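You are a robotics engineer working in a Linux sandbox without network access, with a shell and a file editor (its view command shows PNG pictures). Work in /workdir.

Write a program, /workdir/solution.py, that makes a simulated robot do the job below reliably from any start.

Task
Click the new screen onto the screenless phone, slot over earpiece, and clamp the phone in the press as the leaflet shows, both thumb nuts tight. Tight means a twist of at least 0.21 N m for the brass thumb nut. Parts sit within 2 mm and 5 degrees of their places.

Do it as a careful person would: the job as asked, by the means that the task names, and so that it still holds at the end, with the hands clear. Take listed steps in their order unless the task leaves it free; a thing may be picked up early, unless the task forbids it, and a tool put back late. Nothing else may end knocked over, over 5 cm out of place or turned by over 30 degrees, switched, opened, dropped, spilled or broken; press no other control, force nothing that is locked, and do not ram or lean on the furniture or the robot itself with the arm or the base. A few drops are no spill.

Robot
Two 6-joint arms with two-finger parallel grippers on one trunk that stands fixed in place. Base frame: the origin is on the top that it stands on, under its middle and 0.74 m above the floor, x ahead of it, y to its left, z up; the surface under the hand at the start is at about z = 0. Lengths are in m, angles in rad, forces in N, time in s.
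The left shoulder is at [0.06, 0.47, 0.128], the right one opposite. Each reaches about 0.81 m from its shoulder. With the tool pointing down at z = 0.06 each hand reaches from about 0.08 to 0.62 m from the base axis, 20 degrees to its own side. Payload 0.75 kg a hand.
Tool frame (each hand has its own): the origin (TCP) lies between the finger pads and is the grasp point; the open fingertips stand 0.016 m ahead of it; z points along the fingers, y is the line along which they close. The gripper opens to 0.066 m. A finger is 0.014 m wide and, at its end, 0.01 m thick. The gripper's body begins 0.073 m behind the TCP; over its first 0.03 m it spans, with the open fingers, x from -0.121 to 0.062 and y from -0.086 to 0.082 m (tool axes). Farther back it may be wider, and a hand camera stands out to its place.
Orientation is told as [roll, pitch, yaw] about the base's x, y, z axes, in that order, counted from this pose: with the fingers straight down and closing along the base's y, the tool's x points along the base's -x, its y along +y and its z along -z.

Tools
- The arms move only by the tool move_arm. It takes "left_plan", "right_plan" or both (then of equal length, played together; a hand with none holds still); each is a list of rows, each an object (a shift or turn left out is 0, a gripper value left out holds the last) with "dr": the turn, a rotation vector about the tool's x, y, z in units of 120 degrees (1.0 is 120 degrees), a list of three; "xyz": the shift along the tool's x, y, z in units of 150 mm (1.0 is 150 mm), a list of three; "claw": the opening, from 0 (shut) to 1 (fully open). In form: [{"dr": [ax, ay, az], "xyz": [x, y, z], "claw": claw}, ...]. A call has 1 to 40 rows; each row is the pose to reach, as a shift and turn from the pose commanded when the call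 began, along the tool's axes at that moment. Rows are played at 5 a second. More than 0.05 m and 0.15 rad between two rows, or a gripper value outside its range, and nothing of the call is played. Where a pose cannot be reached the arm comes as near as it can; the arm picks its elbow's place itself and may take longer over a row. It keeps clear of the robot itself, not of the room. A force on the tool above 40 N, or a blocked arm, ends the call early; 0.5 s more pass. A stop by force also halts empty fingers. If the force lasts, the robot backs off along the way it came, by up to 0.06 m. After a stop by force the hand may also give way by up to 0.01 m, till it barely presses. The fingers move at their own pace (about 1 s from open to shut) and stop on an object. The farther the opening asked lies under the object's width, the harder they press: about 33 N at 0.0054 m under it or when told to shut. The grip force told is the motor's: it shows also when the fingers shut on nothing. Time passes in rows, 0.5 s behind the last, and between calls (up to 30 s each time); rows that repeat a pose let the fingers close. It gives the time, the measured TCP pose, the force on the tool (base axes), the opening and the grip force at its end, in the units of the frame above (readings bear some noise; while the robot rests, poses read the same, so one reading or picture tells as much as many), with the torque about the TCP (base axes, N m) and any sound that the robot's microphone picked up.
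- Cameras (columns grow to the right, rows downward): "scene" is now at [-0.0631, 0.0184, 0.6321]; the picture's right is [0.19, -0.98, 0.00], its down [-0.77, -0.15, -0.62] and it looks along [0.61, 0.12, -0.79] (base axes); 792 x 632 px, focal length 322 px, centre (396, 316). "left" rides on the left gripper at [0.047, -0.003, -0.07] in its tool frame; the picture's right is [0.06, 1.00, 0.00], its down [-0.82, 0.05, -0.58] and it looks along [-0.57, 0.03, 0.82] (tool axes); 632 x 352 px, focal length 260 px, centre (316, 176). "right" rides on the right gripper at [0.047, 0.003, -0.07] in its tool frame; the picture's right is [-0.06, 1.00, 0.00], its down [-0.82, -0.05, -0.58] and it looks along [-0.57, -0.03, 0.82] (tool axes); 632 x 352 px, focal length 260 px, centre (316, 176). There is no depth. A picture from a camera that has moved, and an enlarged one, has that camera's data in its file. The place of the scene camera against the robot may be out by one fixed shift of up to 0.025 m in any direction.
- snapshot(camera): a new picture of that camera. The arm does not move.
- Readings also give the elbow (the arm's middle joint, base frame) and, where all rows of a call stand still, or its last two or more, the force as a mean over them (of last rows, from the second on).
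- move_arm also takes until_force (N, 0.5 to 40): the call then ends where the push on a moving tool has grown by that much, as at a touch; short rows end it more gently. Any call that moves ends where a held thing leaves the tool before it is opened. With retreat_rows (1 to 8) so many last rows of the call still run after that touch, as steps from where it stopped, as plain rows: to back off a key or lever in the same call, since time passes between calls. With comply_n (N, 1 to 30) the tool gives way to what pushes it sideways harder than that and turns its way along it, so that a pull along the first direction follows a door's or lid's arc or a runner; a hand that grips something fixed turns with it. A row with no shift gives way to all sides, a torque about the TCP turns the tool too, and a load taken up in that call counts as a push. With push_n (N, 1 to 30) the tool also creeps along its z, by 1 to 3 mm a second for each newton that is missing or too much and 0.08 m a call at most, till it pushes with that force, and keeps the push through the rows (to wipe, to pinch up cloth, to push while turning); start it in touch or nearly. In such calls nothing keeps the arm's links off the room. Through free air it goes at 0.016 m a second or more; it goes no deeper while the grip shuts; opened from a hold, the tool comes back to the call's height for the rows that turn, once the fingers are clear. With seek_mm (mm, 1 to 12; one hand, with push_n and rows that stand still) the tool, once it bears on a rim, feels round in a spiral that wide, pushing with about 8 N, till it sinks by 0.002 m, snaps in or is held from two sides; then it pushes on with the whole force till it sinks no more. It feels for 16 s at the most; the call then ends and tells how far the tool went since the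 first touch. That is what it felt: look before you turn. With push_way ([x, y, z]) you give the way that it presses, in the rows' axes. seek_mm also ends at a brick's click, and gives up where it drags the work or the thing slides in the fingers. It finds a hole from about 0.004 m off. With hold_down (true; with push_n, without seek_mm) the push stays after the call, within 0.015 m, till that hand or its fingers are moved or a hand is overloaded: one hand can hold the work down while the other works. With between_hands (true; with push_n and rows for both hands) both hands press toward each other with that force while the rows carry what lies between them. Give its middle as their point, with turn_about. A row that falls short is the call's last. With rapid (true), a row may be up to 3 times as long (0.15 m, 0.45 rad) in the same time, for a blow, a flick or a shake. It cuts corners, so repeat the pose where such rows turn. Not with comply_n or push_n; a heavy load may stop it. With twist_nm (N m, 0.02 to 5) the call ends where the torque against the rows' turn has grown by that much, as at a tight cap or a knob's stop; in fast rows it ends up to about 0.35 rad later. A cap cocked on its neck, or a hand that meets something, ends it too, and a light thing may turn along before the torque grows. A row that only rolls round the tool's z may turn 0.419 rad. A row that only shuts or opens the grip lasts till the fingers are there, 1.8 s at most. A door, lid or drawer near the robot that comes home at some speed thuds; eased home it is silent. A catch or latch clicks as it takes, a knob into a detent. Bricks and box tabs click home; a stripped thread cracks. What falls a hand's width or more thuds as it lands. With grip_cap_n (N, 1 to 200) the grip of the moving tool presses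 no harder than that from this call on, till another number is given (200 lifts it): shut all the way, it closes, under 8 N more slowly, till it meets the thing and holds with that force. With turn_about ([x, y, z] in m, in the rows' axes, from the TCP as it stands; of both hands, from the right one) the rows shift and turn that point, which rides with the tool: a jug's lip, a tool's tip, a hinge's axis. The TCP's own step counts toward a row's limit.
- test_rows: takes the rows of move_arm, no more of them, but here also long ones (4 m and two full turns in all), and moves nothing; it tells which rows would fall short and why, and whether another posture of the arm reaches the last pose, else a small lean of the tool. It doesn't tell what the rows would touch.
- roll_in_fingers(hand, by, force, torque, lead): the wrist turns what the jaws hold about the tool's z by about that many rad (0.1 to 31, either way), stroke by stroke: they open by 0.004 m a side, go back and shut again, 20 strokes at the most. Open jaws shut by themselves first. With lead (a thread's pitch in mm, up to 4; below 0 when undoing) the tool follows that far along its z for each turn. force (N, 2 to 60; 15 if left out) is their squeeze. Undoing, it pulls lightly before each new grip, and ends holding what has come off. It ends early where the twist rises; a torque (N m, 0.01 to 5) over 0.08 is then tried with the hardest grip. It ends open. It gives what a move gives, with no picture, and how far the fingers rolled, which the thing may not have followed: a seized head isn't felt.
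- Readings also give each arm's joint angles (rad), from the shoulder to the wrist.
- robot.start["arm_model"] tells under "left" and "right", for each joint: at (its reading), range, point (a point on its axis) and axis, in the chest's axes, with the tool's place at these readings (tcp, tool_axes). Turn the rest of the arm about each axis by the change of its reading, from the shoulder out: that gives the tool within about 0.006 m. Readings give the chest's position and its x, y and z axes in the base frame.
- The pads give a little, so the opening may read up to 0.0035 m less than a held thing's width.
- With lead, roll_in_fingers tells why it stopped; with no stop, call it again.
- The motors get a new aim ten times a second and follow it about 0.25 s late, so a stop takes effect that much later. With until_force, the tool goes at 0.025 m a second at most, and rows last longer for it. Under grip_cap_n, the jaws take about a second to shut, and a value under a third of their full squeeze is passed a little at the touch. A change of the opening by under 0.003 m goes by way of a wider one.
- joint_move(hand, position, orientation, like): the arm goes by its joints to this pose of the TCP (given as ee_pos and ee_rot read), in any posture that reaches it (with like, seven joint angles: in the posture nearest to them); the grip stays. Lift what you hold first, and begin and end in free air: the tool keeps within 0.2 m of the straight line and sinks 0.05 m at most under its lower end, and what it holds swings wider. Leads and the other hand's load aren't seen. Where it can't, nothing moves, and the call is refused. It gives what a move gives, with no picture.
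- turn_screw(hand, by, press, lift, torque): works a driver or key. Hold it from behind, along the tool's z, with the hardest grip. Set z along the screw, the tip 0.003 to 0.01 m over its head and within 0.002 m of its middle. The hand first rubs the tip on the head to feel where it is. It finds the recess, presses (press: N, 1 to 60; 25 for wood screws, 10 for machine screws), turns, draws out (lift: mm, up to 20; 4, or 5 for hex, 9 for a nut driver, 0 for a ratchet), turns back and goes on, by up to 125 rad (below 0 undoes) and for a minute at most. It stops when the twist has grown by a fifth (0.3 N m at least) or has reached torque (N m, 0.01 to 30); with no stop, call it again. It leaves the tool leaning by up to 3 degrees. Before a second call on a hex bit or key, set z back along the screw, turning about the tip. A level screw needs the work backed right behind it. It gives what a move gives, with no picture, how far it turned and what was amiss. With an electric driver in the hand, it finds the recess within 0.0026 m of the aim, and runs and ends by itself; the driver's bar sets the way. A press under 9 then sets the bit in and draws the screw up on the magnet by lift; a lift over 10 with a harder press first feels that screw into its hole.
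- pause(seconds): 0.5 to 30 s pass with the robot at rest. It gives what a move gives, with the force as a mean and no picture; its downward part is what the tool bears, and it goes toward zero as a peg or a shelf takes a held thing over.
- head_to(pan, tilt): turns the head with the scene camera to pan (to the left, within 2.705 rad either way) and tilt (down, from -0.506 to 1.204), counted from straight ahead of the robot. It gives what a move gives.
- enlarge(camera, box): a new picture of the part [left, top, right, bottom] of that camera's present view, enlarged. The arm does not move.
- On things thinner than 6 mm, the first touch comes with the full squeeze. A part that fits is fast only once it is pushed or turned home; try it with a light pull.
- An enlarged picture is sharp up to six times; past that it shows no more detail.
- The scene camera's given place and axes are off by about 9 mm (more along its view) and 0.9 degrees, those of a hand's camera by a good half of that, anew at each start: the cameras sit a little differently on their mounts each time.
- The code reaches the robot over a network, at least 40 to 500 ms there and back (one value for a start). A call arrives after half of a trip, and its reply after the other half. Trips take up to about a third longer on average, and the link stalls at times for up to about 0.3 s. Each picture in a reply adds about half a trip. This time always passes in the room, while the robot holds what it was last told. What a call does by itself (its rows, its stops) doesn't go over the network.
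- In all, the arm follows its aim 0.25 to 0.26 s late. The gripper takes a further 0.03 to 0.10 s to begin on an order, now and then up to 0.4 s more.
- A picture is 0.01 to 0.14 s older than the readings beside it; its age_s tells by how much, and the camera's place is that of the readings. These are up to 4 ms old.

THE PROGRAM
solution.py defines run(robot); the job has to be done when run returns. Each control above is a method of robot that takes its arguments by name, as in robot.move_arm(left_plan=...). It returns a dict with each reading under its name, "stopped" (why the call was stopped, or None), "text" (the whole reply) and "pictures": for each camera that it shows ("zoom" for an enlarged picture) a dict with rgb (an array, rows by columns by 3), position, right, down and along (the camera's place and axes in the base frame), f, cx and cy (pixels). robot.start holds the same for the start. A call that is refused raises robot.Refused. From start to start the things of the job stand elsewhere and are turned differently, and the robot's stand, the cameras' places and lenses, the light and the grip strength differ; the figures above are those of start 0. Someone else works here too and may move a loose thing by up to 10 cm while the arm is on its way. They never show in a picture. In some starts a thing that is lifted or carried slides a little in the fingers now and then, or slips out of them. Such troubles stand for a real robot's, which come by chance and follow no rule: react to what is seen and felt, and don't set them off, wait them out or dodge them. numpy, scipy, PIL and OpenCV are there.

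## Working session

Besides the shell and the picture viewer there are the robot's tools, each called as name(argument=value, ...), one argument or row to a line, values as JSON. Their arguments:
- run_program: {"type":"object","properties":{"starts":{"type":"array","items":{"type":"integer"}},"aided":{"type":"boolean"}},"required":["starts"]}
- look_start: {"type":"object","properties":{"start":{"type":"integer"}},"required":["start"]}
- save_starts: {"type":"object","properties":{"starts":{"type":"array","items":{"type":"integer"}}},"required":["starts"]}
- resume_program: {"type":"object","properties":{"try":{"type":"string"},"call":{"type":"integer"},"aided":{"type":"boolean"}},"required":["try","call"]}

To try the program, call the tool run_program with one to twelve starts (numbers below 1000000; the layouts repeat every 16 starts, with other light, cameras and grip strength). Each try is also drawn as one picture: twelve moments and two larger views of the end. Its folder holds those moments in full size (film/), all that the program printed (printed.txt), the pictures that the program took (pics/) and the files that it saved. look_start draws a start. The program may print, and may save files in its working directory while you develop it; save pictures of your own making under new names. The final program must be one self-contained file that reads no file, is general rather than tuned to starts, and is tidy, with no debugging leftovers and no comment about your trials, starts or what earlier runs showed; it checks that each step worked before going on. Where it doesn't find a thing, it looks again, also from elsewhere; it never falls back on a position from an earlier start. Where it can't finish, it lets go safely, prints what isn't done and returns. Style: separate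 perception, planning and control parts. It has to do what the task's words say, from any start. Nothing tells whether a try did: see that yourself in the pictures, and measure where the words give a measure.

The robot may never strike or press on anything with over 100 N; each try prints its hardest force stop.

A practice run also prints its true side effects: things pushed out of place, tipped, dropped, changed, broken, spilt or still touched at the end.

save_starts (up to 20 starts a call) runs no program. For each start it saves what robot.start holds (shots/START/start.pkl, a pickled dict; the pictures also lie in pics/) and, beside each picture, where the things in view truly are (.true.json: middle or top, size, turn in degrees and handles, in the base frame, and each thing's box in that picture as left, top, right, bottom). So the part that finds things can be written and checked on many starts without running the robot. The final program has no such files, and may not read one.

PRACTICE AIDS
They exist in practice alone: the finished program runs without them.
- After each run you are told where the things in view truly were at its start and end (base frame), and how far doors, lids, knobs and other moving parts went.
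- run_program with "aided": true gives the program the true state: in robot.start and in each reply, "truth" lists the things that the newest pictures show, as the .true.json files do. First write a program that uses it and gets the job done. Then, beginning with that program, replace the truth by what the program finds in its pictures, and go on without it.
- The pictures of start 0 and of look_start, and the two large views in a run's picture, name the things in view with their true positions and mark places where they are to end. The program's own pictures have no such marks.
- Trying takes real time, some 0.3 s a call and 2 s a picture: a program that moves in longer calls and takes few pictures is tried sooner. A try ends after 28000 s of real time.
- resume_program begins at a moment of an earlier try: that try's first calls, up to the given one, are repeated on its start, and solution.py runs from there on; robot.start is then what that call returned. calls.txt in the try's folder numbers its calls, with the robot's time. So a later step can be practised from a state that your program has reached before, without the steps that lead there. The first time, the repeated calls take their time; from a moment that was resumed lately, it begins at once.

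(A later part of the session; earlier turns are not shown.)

```bash
cd /workdir && sed -n '80,95p;328,376p' runs/024_start0/printed.txt | cut -c1-200; echo; sed -n '30,70p' runs/022_start0/printed.txt | cut -c1-200
```

```text
[332  139s]     r roll_to/stroke 12 rows; at (318.7 -27.6 71.6 | 0.3 0.2 -70.7) lag [  1.7   2.6   0.7  -2.1  -3.9 -13.6] F [0.4, 2.9, 1.6] Tz 0.06 gap 28.5
[333  140s]     r grip/stroke 1 rows; at (318.6 -27.6 71.7 | 0.3 0.2 -71.1) lag [ 2.   2.3  0.9 -2.4 -3.9 -6.3] F [1.3, 2.8, -0.1] Tz 0.03 gap 37.2
[334  141s]     r roll_to/experiment 6 rows; at (318.5 -27.5 71.8 | -0.6 0.2 62.5) lag [-0.3  0.8  3.   2.1 -4.1  2.7] F [0.7, -0.1, -0.1] Tz 0.02 gap 37.2
[335  143s]     r roll_to/stroke 6 rows; at (319.4 -28.0 72.1 | -0.3 0.3 -162.8) lag [-0.6  2.4 -0.4 -1.7 -3.1  8.1] F [1.7, 1.3, -1.1] Tz 0.03 gap 37.2
[336  145s]     r grip/stroke 1 rows; at (318.2 -27.3 72.2 | -0.6 0.2 -162.4) lag [ 0.4  0.3  3.2  2.9 -7.3  0.9] F [2.0, 4.1, -0.6] Tz 0.01 gap 28.5
[337  150s]     r roll_to/stroke 12 rows; at (318.4 -27.0 71.6 | 0.6 0.3 -70.7) lag [  3.3   0.8   3.9  -3.6  -9.7 -11.6] F [3.2, 4.5, 0.7] Tz 0.04 gap 28.4
[338  151s]     r grip/stroke 1 rows; at (318.3 -27.0 71.6 | 0.5 0.3 -71.4) lag [ 3.2  1.6  2.5 -2.6 -7.7 -0. ] F [2.1, 3.9, 0.0] Tz 0.03 gap 37.5
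[339  153s]     r roll_to/stroke 12 rows; at (318.5 -27.1 74.2 | -0.4 0.3 -162.8) lag [ 1.3  0.7 -4.5 -0.4  1.3  9.7] F [1.3, 1.2, 0.3] Tz -0.01 gap 37.5
[340  155s]     r grip/stroke 1 rows; at (318.8 -27.1 74.2 | -0.4 0.3 -162.4) lag [ 0.7  1.4 -5.6 -0.   1.9  2. ] F [1.7, 2.1, -0.4] Tz -0.02 gap 28.4
[341  159s]     move_arm stopped: None ['heard: pop']
[341  159s]     r roll_to/stroke 12 rows; at (318.5 -26.7 73.0 | 0.6 0.4 -70.8) lag [ 3.2  0.1  0.  -2.9 -5.8 -9.8] F [3.0, 5.2, 2.9] Tz 0.0 gap 28.5
[342  161s]     r grip/stroke 1 rows; at (318.0 -27.2 73.1 | 0.3 0.4 -71.0) lag [ 2.3 -0.9  1.7  0.6 -4.4 -7.7] F [0.9, 3.9, 0.1] Tz 0.01 gap 37.5
[343  162s]     r roll_to/experiment 6 rows; at (318.0 -27.1 73.3 | -0.6 0.1 62.5) lag [ 0.8 -2.8  4.1  1.9 -4.8  4.8] F [1.7, 3.1, 0.5] Tz 0.02 gap 37.5
[344  163s]     r nudge 3 rows; at (319.0 -27.1 72.3 | -0.9 0.1 62.6) lag [ 0.9 -4.  -1.8 -2.8  1.7  0.6] F [-0.2, -0.1, -0.5] Tz 0.01 gap 37.5
[345  164s]     r nudge 3 rows; at (318.9 -27.5 70.2 | -0.8 0.4 62.6) lag [-0.6 -0.9 -0.2  1.1  1.  -0.9] F [-1.4, -2.4, -1.4] Tz 0.0 gap 37.5
   TRUTH    [('brass thu', 77.0, 0, [0.048, 0.064]), ('brass thu', -23.0, 0, [0.047, 0.063])]
[541  494s]     r grip/small 1 rows; at (318.9 -27.6 70.4 | -0.1 0.3 77.7) lag [-0.8 -1.6  0.3  0.6  0.8  3.3] F [0.4, 0.3, 0.7] Tz 0.01 gap 28.6
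[542  496s]     r roll_to/small 1 rows; at (319.0 -27.7 70.8 | -0.0 0.1 69.9) lag [ -0.7  -2.    1.1   0.4  -0.2 -19.6] F [1.5, 1.0, 0.4] Tz 0.09 gap 28.6
[542  496s] SMALL right 0 wound -0.099 lag 0.019 torque 0.09 heard None F [1.5, 1.0, 0.4] gap 28.6
[543  497s]     r roll_to/small 1 rows; at (319.0 -27.8 71.1 | 0.1 -0.1 60.6) lag [ -1.2  -2.3   2.    2.2  -1.8 -17.6] F [1.0, 1.8, 1.3] Tz 0.12 gap 28.4
[543  497s] SMALL right 1 wound 0.063 lag 0.017 torque 0.12 heard None F [1.0, 1.8, 1.3] gap 28.4
[544  499s]     move_arm stopped: None ['heard: snap']
[544  499s]     r roll_to/small 1 rows; at (319.0 -27.6 71.2 | -0.0 -0.4 52.6) lag [ -0.2  -3.3   3.7  -0.3  -5.  -37.1] F [0.3, -0.7, 0.7] Tz 0.34 gap 28.4
[544  499s] SMALL right 2 wound 0.203 lag 0.037 torque 0.34 heard snap F [0.3, -0.7, 0.7] gap 28.4
[545  500s]     move_arm stopped: None ['heard: pop']
[545  500s]     r roll_to/small 1 rows; at (319.0 -27.6 71.2 | -0.2 -0.4 52.5) lag [ 1.  -3.5  4.2 -3.6 -5.5  3.7] F [1.7, 3.4, -0.2] Tz 0.0 gap 28.4
[546  501s]     r grip/small 1 rows; at (319.0 -27.7 71.2 | -0.2 -0.4 52.5) lag [ 0.9 -3.8  4.8 -3.6 -5.8  3.6] F [0.5, 0.0, -0.5] Tz -0.02 gap 40.4
[547  502s]     r roll_to/small 1 rows; at (318.4 -27.0 71.0 | 0.1 -0.2 64.1) lag [ 0.8 -3.   3.2  1.8 -4.6  3.5] F [-0.9, -0.6, -0.6] Tz 0.03 gap 40.4
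[548  505s]     r travel 24 rows; at (300.2 -470.7 220.8 | 0.1 -0.1 0.0) lag [-4.1 -1.1 -1.8  1.4  0.5 -4.2] F [1.2, 1.1, 1.4] Tz -0.02 gap 40.4
[550  509s]     l travel 17 rows; at (317.7 140.1 92.1 | 0.0 -0.2 -52.2) lag [ 2.9 -5.9  2.6 -0.8 -1.1 -3.6] F [-0.4, 0.0, -1.2] Tz 0.01 gap 40.3
[552  513s] nut nut True {} hand moved (-0.02 0.23 0.05 | 0.11 0.21 -0.09) err (-0.75 0.61 -0.02 | 0.18 0.77 -1.42)
[552  513s]        c.press:0.82/77 c.mould:1.00/21 c.pad:0.83/14 c.plate:1.00/55 c.nut:0.93/78 f.press:0.85/117 f.mould:0.87/65 f.phone:0.05/21 f.screen:0.55/23 f.pad:0.69/56 f.plate:0.95/91 f.nut:0.7
[552  513s]        nut in press (84.2 -0.1 48.2 | 0.0 0.1 0.0) moved (0.12 -0.11 0.07 | 0.04 0.04 0.00)
[553  516s]     l go 6 rows; at (319.7 139.7 72.1 | -0.1 -0.3 -51.9) lag [-0.8 -1.4 -4.2  1.   0.9 -2.8] F [0.3, 0.3, -1.0] Tz -0.04 gap 40.3
[554  517s]     l nudge 3 rows; at (318.3 140.8 71.4 | -0.2 0.2 -51.9) lag [ 0.2 -3.1  1.8  2.   0.8 -0.7] F [0.5, -0.4, 0.2] Tz 0.0 gap 40.3
[555  518s]     l roll_to/small 1 rows; at (318.6 140.2 71.8 | 0.0 0.2 -37.0) lag [ 0.1 -1.6  0.   2.1  0.1 -7.5] F [-0.3, -0.8, -0.4] Tz 0.04 gap 40.3
[556  519s]     l grip/small 1 rows; at (318.9 140.4 71.9 | -0.1 0.2 -36.6) lag [-1.7 -2.   0.2  4.2 -0.2 -3.2] F [0.1, 0.1, -1.1] Tz -0.04 gap 28.3
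[557  521s]     l roll_to/small 1 rows; at (319.1 140.5 71.6 | -0.1 0.1 -45.1) lag [-1.3 -1.2 -0.6  2.8  0.6 10.8] F [-0.3, 0.3, 0.0] Tz 0.1 gap 28.3
[557  521s] SMALL left 0 wound -0.092 lag 0.012 torque 0.1 heard None F [-0.3, 0.3, 0.0] gap 28.3
[558  522s]     l roll_to/small 1 rows; at (319.1 140.5 71.4 | -0.2 0.2 -54.1) lag [-1.1 -1.1 -0.8  2.5  0.8 15.1] F [-0.4, -0.8, -0.2] Tz 0.06 gap 28.3
[558  522s] SMALL left 1 wound 0.063 lag 0.017 torque 0.06 heard None F [-0.4, -0.8, -0.2] gap 28.3
[559  523s]     l roll_to/small 1 rows; at (319.3 140.5 71.4 | -0.2 0.2 -63.1) lag [-1.  -1.9  0.5  1.5 -1.  17.7] F [-0.5, 0.4, 0.2] Tz 0.1 gap 28.3
[559  523s] SMALL left 2 wound 0.221 lag 0.019 torque 0.1 heard None F [-0.5, 0.4, 0.2] gap 28.3
[560  524s]     l roll_to/small 1 rows; at (319.3 140.5 71.4 | -0.2 0.2 -63.1) lag [-1.  -1.9  0.5  1.5 -1.  -1.6] F [0.3, -0.1, -4.4] Tz 0.05 gap 28.3
[561  525s]     l grip/small 1 rows; at (319.0 140.2 71.4 | -0.2 0.2 -63.1) lag [-0.5 -1.6  0.1  2.5 -0.7 -1.5] F [-0.4, 0.5, -0.4] Tz 0.0 gap 40.4
[562  526s]     l roll_to/small 1 rows; at (319.3 140.5 71.5 | -0.1 0.0 -50.9) lag [-1.2 -2.1  0.3  1.9 -1.4 -9.7] F [0.2, -0.3, 0.1] Tz 0.01 gap 40.4
   TRUTH    [('brass thu', -106.0, 0, [0.047, 0.063]), ('brass thu', 157.0, 0, [0.047, 0.063])]
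[564  528s]     l travel 5 rows; at (319.0 139.7 91.1 | -0.1 -0.0 -52.0) lag [ 0.4  1.3 -4.4  1.3  2.5 -3.5] F [-0.9, 0.8, -0.9] Tz -0.02 gap 40.4
[566  533s] nut nut True {} hand moved (-0.10 -0.12 -0.08 | -0.15 0.00 -0.05) err (-0.85 0.50 -0.07 | 0.02 0.77 -1.47)
[566  533s]        c.press:0.83/75 c.mould:0.93/21 c.pad:0.96/15 c.plate:0.99/54 c.nut:0.95/78 f.press:0.80/117 f.mould:0.92/65 f.phone:0.05/21 f.screen:0.59/23 f.pad:0.64/56 f.plate:0.95/91 f.nut:0.8
[566  533s]        nut in press (84.1 -0.0 48.2 | -0.0 0.1 0.0) moved (0.01 -0.06 -0.08 | -0.01 0.03 0.00)
[567  535s]     l go 6 rows; at (318.3 140.0 70.5 | -0.0 0.0 -51.9) lag [ 1.5  0.2 -0.8  0.3  1.2 -1.1] F [-0.9, 2.0, -0.8] Tz -0.01 gap 40.4
[568  536s]     l roll_to/small 1 rows; at (318.3 140.0 70.9 | 0.2 0.1 -36.8) lag [ 1.5  0.  -0.9 -0.3  1.1 -3.3] F [-0.4, 1.6, -0.7] Tz 0.0 gap 40.4
[569  537s]     l grip/small 1 rows; at (318.9 140.6 70.9 | 0.0 0.1 -36.6) lag [-1.4 -0.6  0.   1.9  0.3 -3.2] F [-0.4, 1.0, -0.3] Tz -0.03 gap 28.7
[570  539s]     move_arm stopped: None ['heard: snap']
[570  539s]     l roll_to/small 1 rows; at (318.9 140.6 70.7 | -0.1 0.0 -44.4) lag [-1.8 -0.3 -0.5  2.9  0.9 19.9] F [0.2, 0.9, 3.7] Tz 0.17 gap 28.7
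[570  539s] SMALL left 0 wound -0.102 lag 0.022 torque 0.17 heard snap F [0.2, 0.9, 3.7] gap 28.7
[571  540s]     l roll_to/small 1 rows; at (319.4 140.3 70.6 | -0.1 -0.1 -52.5) lag [-2.1 -0.5 -0.5  2.8 -1.4 39.7] F [-1.0, 1.0, -0.6] Tz 0.32 gap 28.8
[571  540s] SMALL left 1 wound 0.039 lag 0.041 torque 0.32 heard None F [-1.0, 1.0, -0.6] gap 28.8
[572  541s]     l roll_to/small 1 rows; at (319.4 140.2 70.7 | -0.0 -0.1 -52.5) lag [-1.  -0.3 -0.8  0.6 -1.4  0.5] F [-1.7, 1.9, -0.7] Tz 0.06 gap 28.8
[573  541s]     l grip/small 1 rows; at (319.2 140.6 71.0 | -0.0 0.0 -52.6) lag [-1.2 -0.2 -2.   0.5  2.8 -1.6] F [-1.9, 1.8, -1.5] Tz 0.06 gap 40.3
[574  542s]     l roll_to/small 1 rows; at (319.1 140.4 71.1 | -0.1 0.0 -50.8) lag [ -1.5  -0.1  -2.6   2.3   3.2 -11.4] F [0.6, 0.1, 0.2] Tz -0.03 gap 40.3
   TRUTH    [('brass thu', -113.0, 0, [0.047, 0.063]), ('brass thu', 157.0, 0, [0.047, 0.063])]
[575  543s] === saved state 13 at call 575
None ['snap', 'pop', 'snap', 'pop', 'snap']

[379  177s]     l roll_to/small 1 rows; at (319.9 140.2 72.6 | -0.2 -0.7 -26.1) lag [-1.1 -2.8  0.1 -0.7 -5.3 20.8] F [2.0, -1.2, -0.2] Tz 0.09 gap 28.2
[379  177s] SMALL left 7 wound -0.422 lag 0.022 torque 0.09 heard None F [2.0, -1.2, -0.2] gap 28.2
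[380  179s]     l roll_to/small 1 rows; at (319.8 139.9 72.3 | -0.2 -0.8 -38.1) lag [-0.8 -2.4 -0.5  0.1 -4.8 12.9] F [0.9, -2.7, 0.0] Tz 0.05 gap 28.2
[380  179s] SMALL left 8 wound -0.215 lag 0.015 torque 0.05 heard None F [0.9, -2.7, 0.0] gap 28.2
[381  180s]     l roll_to/small 1 rows; at (319.7 139.8 72.2 | -0.2 -0.9 -49.1) lag [-0.4 -2.5 -1.   0.5 -3.7 21.2] F [3.4, -4.3, -0.3] Tz 0.13 gap 28.2
[381  180s] SMALL left 9 wound -0.023 lag 0.023 torque 0.13 heard None F [3.4, -4.3, -0.3] gap 28.2
[382  182s]     l roll_to/small 1 rows; at (319.6 139.6 72.1 | -0.1 -0.8 -60.9) lag [-0.4 -2.6 -0.6  1.2 -4.5 14.9] F [1.8, -2.0, -1.1] Tz 0.15 gap 28.2
[382  182s] SMALL left 10 wound 0.183 lag 0.017 torque 0.15 heard None F [1.8, -2.0, -1.1] gap 28.2
[383  183s]     l roll_to/small 1 rows; at (319.4 139.5 72.6 | 0.0 -0.4 -72.3) lag [-0.  -2.6 -0.6  1.3 -4.  16.3] F [2.7, -3.9, 0.1] Tz 0.09 gap 28.2
[383  183s] SMALL left 11 wound 0.382 lag 0.018 torque 0.09 heard None F [2.7, -3.9, 0.1] gap 28.2
[384  185s]     l roll_to/small 1 rows; at (319.3 139.4 73.0 | 0.1 -0.1 -83.5) lag [-0.2 -2.6 -0.2  2.2 -4.3 19.7] F [1.3, -3.6, 0.0] Tz 0.1 gap 28.2
[384  185s] SMALL left 12 wound 0.579 lag 0.021 torque 0.1 heard None F [1.3, -3.6, 0.0] gap 28.2
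[385  187s]     move_arm stopped: None ['heard: snap']
[385  187s]     l roll_to/small 1 rows; at (318.8 139.0 73.3 | 0.3 0.2 -95.1) lag [ 1.1 -2.8  0.5  2.  -5.4 17.2] F [0.9, -0.9, 4.0] Tz 0.25 gap 28.3
[385  187s] SMALL left 13 wound 0.781 lag 0.019 torque 0.25 heard snap F [0.9, -0.9, 4.0] gap 28.3
[386  189s]     move_arm stopped: None ['heard: pop']
[386  189s]     l roll_to/small 1 rows; at (318.6 139.3 73.1 | 0.3 0.3 -104.1) lag [ 1.3 -2.5  0.4  1.  -3.8 60.8] F [-1.0, 0.2, 0.4] Tz 0.54 gap 28.3
[386  189s] SMALL left 14 wound 0.938 lag 0.062 torque 0.54 heard pop F [-1.0, 0.2, 0.4] gap 28.3
[387  191s]     l roll_to/small 1 rows; at (318.7 139.4 73.1 | 0.3 0.3 -104.2) lag [ 0.5 -2.9  1.   2.  -4.6 -4.8] F [1.6, -2.1, -0.7] Tz 0.04 gap 28.3
[388  192s]     l grip/small 1 rows; at (318.6 139.4 73.1 | 0.3 0.3 -104.2) lag [ 0.7 -3.1  1.3  2.  -4.7 -4.6] F [1.0, -1.1, -0.5] Tz 0.01 gap 38.5
[389  193s]     l roll_to/small 3 rows; at (319.1 141.0 71.9 | -0.1 -0.6 -50.9) lag [ -0.5  -3.1   0.8  -0.8   0.  -10.3] F [-0.5, -0.3, -0.7] Tz 0.0 gap 38.5
   TRUTH    [('green pho', -90.0, 0, [0.014, 0.026]), ('screenles', -90.0, 0, [0.022, 0.029]), ('black pre', -90.0, 0, [0.029, 0.037]), ('red press', -90.0, 0, [0.037, 0.047]), ('new white', -90.0, 0,
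[391  196s]     l roll_to/small 6 rows; at (318.5 141.1 72.7 | -0.1 -0.0 63.9) lag [ -0.8  -3.9   2.1   1.5  -1.3 -10.6] F [0.7, 0.0, -1.0] Tz 0.01 gap 38.5
[392  197s]     l grip/small 1 rows; at (319.0 140.9 72.8 | -0.3 -0.0 64.1) lag [-1.  -3.7  1.5  0.5 -2.7 -7.4] F [1.8, -0.6, 0.1] Tz -0.03 gap 29.0
[393  198s]     l roll_to/small 1 rows; at (319.1 141.0 72.8 | -0.2 0.1 60.4) lag [-3.2 -4.4  2.6  4.5 -3.8 24.8] F [2.3, -2.9, -0.4] Tz 0.21 gap 29.0
[393  198s] SMALL left 0 wound -1.926 lag 0.026 torque 0.21 heard None F [2.3, -2.9, -0.4] gap 29.0
[394  200s]     l roll_to/small 1 rows; at (319.2 141.0 72.8 | -0.2 0.1 54.4) lag [-3.6 -4.3  2.3  5.  -3.7 19.1] F [1.6, -2.7, 1.0] Tz 0.17 gap 28.8
[394  200s] SMALL left 1 wound -1.821 lag 0.021 torque 0.17 heard None F [1.6, -2.7, 1.0] gap 28.8
[395  201s]     l roll_to/small 1 rows; at (319.5 141.4 72.9 | -0.2 -0.0 49.3) lag [-3.5 -4.1  1.6  2.  -2.  31.4] F [0.6, -0.6, 0.0] Tz 0.28 gap 28.4
[395  201s] SMALL left 2 wound -1.733 lag 0.033 torque 0.28 heard None F [0.6, -0.6, 0.0] gap 28.4
[396  202s]     move_arm stopped: None ['heard: snap']
[396  202s]     l roll_to/small 1 rows; at (319.9 141.7 72.9 | -0.2 0.0 45.5) lag [-5.5 -4.   1.5  3.9 -1.8 62.6] F [-0.5, -0.5, 0.0] Tz 0.55 gap 28.5
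[396  202s] SMALL left 3 wound -1.664 lag 0.064 torque 0.55 heard snap F [-0.5, -0.5, 0.0] gap 28.5
[397  204s]     move_arm stopped: None ['heard: pop']
[397  204s]     l roll_to/small 1 rows; at (320.0 141.7 73.0 | -0.2 -0.1 45.3) lag [-4.8 -3.8  0.9  1.8 -1.2 -4. ] F [1.3, 0.8, -0.1] Tz 0.06 gap 28.2
[398  205s]     l grip/small 1 rows; at (319.8 141.5 73.0 | -0.2 -0.1 45.2) lag [-4.1 -3.7  0.7  1.8 -1.1 -5.4] F [-0.2, 1.1, -1.4] Tz -0.03 gap 38.3
[399  206s]     l roll_to/small 5 rows; at (319.5 141.2 72.3 | -0.1 -0.7 -50.1) lag [-1.4 -4.5  1.6 -1.2 -1.3  3.9] F [0.7, -1.3, -0.2] Tz 0.0 gap 38.3
   TRUTH    [('green pho', -90.0, 0, [0.014, 0.026]), ('screenles', -90.0, 0, [0.022, 0.029]), ('black pre', -90.0, 0, [0.029, 0.037]), ('red press', -90.0, 0, [0.037, 0.047]), ('new white', -90.0, 0,
[400  208s] === saved state 10 at call 400
[401  211s]     l travel 18 rows; at (302.2 468.3 222.1 | 0.0 -0.1 -0.4) lag [  7.8   5.6 -11.6  -0.7   3.7   0.7] F [0.8, 0.1, 1.6] Tz -0.02 gap 38.3
[403  217s]     r travel 24 rows; at (316.5 -27.9 83.7 | 0.1 0.7 59.6) lag [ 2.6  7.3  5.4  2.6 -0.8  3.5] F [-2.0, -3.2, -1.9] Tz -0.04 gap 40.2
```

```bash
cd /workdir && cat dev/exp14.py dev/exp15.py | cut -c1-220; grep -nE "snap|sink" runs/011_start0/printed.txt runs/012_start0/printed.txt | cut -c1-220 | head; grep -E "^P" runs/028_start0/printed.txt | cut -c1-260 | head -30
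```

```text
def tr(job,arm):
    r=job.robot.snapshot(camera=arm.side)
    print('P   TRUTH   ',[(t['name'][:9],t['centre'],t['yaw'],t['tilt'],t['foot_top_z']) for t in r.get('truth',[]) if t['centre'][1]>-0.1 and t['centre'][1]<0.2 and 0.25<t['centre'][0]<0.5 and 'green' not in t['name']])
def push(job,along,n,step,stop=True):
    b=job.bench; arm,T=job.planner.touch(b.screen,along)
    arm.go(raised(T,12*MM),claw=0.0); arm.grip(0); b.sight_stack(arm,b.screen,True); print('P screen',_p(inv(b.press.world)@b.screen.world))
    arm.go(raised(T,3*MM)); out=[]; base=arm.aim.copy()
    for k in range(n):
        arm.play([arm.by_shoulder(base,-step*(k+1))]); h=arm.reply.get('heard')
        out.append('%.1f/%.1f%s'%(apply(arm.hand.world,FINGER_TIP)[2]*1e3,arm.reply[arm.side+'_force'][2],' **'+h+'**' if h else ''))
        if h and stop: stop=False; n2=k
        if not stop and k>=n2+3: break
    print('P push',along,' '.join(out), 'tip', apply(inv(b.screen.world)@arm.hand.world,FINGER_TIP)*1e3)
    arm.go(raised(T,15*MM)); print('P up',arm.reply.get('heard')); tr(job,arm)
def experiment(job):
    b=job.bench; job.sounds.clear()
    arm,T=job.planner.touch(b.screen); tr(job,arm); job.handler.make_room_for(arm); arm.travel(raised(T,15*MM),claw=0.0)
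    push(job,0,12,2*MM)
    push(job,0.025,14,2.5*MM)
    push(job,0.054,14,2.5*MM)
    push(job,0.054,10,2.5*MM)
    push(job,0,12,2*MM)
    push(job,-0.054,14,2.5*MM)
    push(job,-0.025,14,2.5*MM)
    push(job,0,12,2*MM)
    print('P',job.sounds)
def tr(job,arm):
    r=job.robot.snapshot(camera=arm.side)
    print('P   TRUTH   ',[(t['name'][:9],t['yaw'],t['tilt'],t['foot_top_z']) for t in r.get('truth',[]) if t['centre'][1]>-0.1 and t['centre'][1]<0.2 and 0.25<t['centre'][0]<0.5 and 'green' not in t['name']])
def push(job,along,n,step,lat=0):
    b=job.bench; arm=job.arms[0]; T=level_over(b.press,37.5*MM)@pose((along,lat,0))@grasp_pose(b.plate,np.pi,0,0,10*MM)
    arm.go(raised(arm.hand.world,15*MM),raised(T,25*MM),claw=0.0); arm.grip(0); b.sight_stack(arm,b.plate,True)
    arm.go(raised(T,3*MM)); out=[]; base=arm.aim.copy()
    for k in list(range(n))+[n-4,n-7,n-10]:
        arm.play([arm.by_shoulder(base,-step*(k+1))],until_force=40); h=arm.reply.get('heard')
        out.append('%.1f/%.1f%s'%(apply(arm.hand.world,FINGER_TIP)[2]*1e3,arm.reply[arm.side+'_force'][2],' **'+h+'**' if h else ''))
        if k==n-1: tr(job,arm)
    print('P push',along,' '.join(out), 'tip', apply(inv(b.press.world)@arm.hand.world,FINGER_TIP)*1e3)
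    arm.go(raised(arm.hand.world,15*MM)); print('P up',arm.reply.get('heard')); tr(job,arm)
def experiment(job):
    b=job.bench; arm=job.arms[0]; job.handler.make_room_for(arm); tr(job,arm)
    arm.travel(raised(level_over(b.press,37.5*MM)@grasp_pose(b.plate,np.pi,0,0,10*MM),25*MM),claw=0.0)
    push(job,0,12,3.5*MM)
    push(job,0.070,12,3.5*MM)
    push(job,0,12,3.5*MM)
    push(job,0.092,12,2.5*MM,0.018)
    push(job,0,12,3.5*MM)
    print('P',job.sounds)
P   TRUTH    [('screenles', -90.0, 0, [0.022, 0.029]), ('black pre', -90.0, 0, [0.03, 0.038]), ('red press', -90.0, 0, [0.038, 0.048]), ('new white', -90.0, 0, [0.028, 0.03])]
P   TRUTH    [('screenles', -90.0, 0, [0.022, 0.029]), ('black pre', -90.0, 0, [0.029, 0.037]), ('red press', -90.0, 0, [0.037, 0.047]), ('new white', -90.0, 0, [0.028, 0.03])]
P push 0 55.0/1.2 54.1/1.5 51.5/1.6 47.5/0.8 47.3/4.9 47.1/9.3 47.0/14.6 46.8/18.7 46.7/20.6 46.7/22.9 46.6/26.5 46.5/28.3 46.6/21.0 46.8/13.1 47.2/7.1 tip [-1.61 -0.53 46.92]
P up None
P   TRUTH    [('screenles', -90.0, 0, [0.022, 0.029]), ('black pre', -90.0, 0, [0.03, 0.038]), ('red press', -90.0, 0, [0.038, 0.048]), ('new white', -90.0, 0, [0.028, 0.03])]
P   TRUTH    [('screenles', -90.0, 0, [0.022, 0.029]), ('black pre', -90.0, 0, [0.028, 0.038]), ('red press', -90.0, 0, [0.036, 0.048]), ('new white', -90.0, 0, [0.027, 0.03])]
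P push 0.07 54.5/-0.2 50.7/-1.0 48.0/0.5 46.0/4.4 **pop** 45.8/7.5 45.6/14.8 45.5/17.4 45.6/22.6 45.6/26.0 45.5/29.2 45.4/32.7 **snap** 45.4/35.2 **pop** 46.5/0.9 45.9/9.4 46.5/-0.2 **snap** tip [69.59 -1.56 46.13]
P up None
P   TRUTH    [('screenles', -90.0, 0, [0.022, 0.029]), ('black pre', -90.0, 0, [0.03, 0.038]), ('red press', -90.0, 0, [0.038, 0.048]), ('new white', -90.0, 0, [0.028, 0.03])]
P   TRUTH    [('screenles', -90.0, 0, [0.022, 0.029]), ('black pre', -90.0, 0, [0.029, 0.037]), ('red press', -90.0, 0, [0.037, 0.047]), ('new white', -90.0, 0, [0.027, 0.029])]
P push 0 61.3/-0.1 59.5/-1.1 59.1/2.3 52.0/-0.3 48.6/-0.3 48.1/3.6 48.1/6.2 48.0/11.2 48.0/13.9 48.0/18.1 47.6/19.8 **pop** 47.5/23.9 47.7/18.1 47.9/9.7 48.4/3.0 **snap** tip [-1.48  0.01 48.08]
P up None
P   TRUTH    [('screenles', -90.0, 0, [0.022, 0.029]), ('black pre', -90.0, 0, [0.03, 0.038]), ('red press', -90.0, 0, [0.038, 0.048]), ('new white', -90.0, 0, [0.028, 0.03])]
P   TRUTH    [('screenles', -90.0, 0, [0.022, 0.029]), ('black pre', -90.0, 3, [0.027, 0.046]), ('red press', -90.0, 3, [0.034, 0.056]), ('new white', -90.0, 0, [0.027, 0.03])]
P push 0.092 58.8/0.6 58.6/-0.4 58.5/0.9 56.5/0.2 53.3/1.3 49.6/1.0 48.2/0.9 46.0/2.5 45.3/6.7 **pop** 44.5/11.3 44.2/14.3 44.1/15.6 44.1/10.8 44.7/4.6 46.3/-1.4 tip [90.06 16.55 45.92]
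P up None
P   TRUTH    [('screenles', -90.0, 0, [0.022, 0.029]), ('black pre', -90.0, 3, [0.028, 0.045]), ('red press', -90.0, 3, [0.036, 0.055]), ('new white', -90.0, 0, [0.028, 0.03])]
P   TRUTH    [('screenles', -90.0, 0, [0.022, 0.029]), ('black pre', -90.0, 3, [0.027, 0.045]), ('red press', -90.0, 3, [0.035, 0.055]), ('new white', -90.0, 0, [0.027, 0.03])]
P push 0 60.0/-1.5 60.0/0.8 57.7/0.9 52.1/-1.1 51.2/3.6 **snap** 50.9/6.4 **pop** 50.8/10.5 50.8/15.2 50.8/18.5 50.8/22.5 50.9/24.9 50.9/29.0 51.0/20.4 51.1/11.8 51.3/3.8 tip [-2.33  0.07 51.01]
P up snap
P   TRUTH    [('screenles', -90.0, 0, [0.022, 0.029]), ('black pre', -90.0, 3, [0.028, 0.045]), ('red press', -90.0, 3, [0.036, 0.055]), ('new white', -90.0, 0, [0.028, 0.03])]
P ['snap', 'pop', 'snap', 'pop', 'snap', 'pop', 'snap', 'pop', 'snap', 'pop', 'snap']
```

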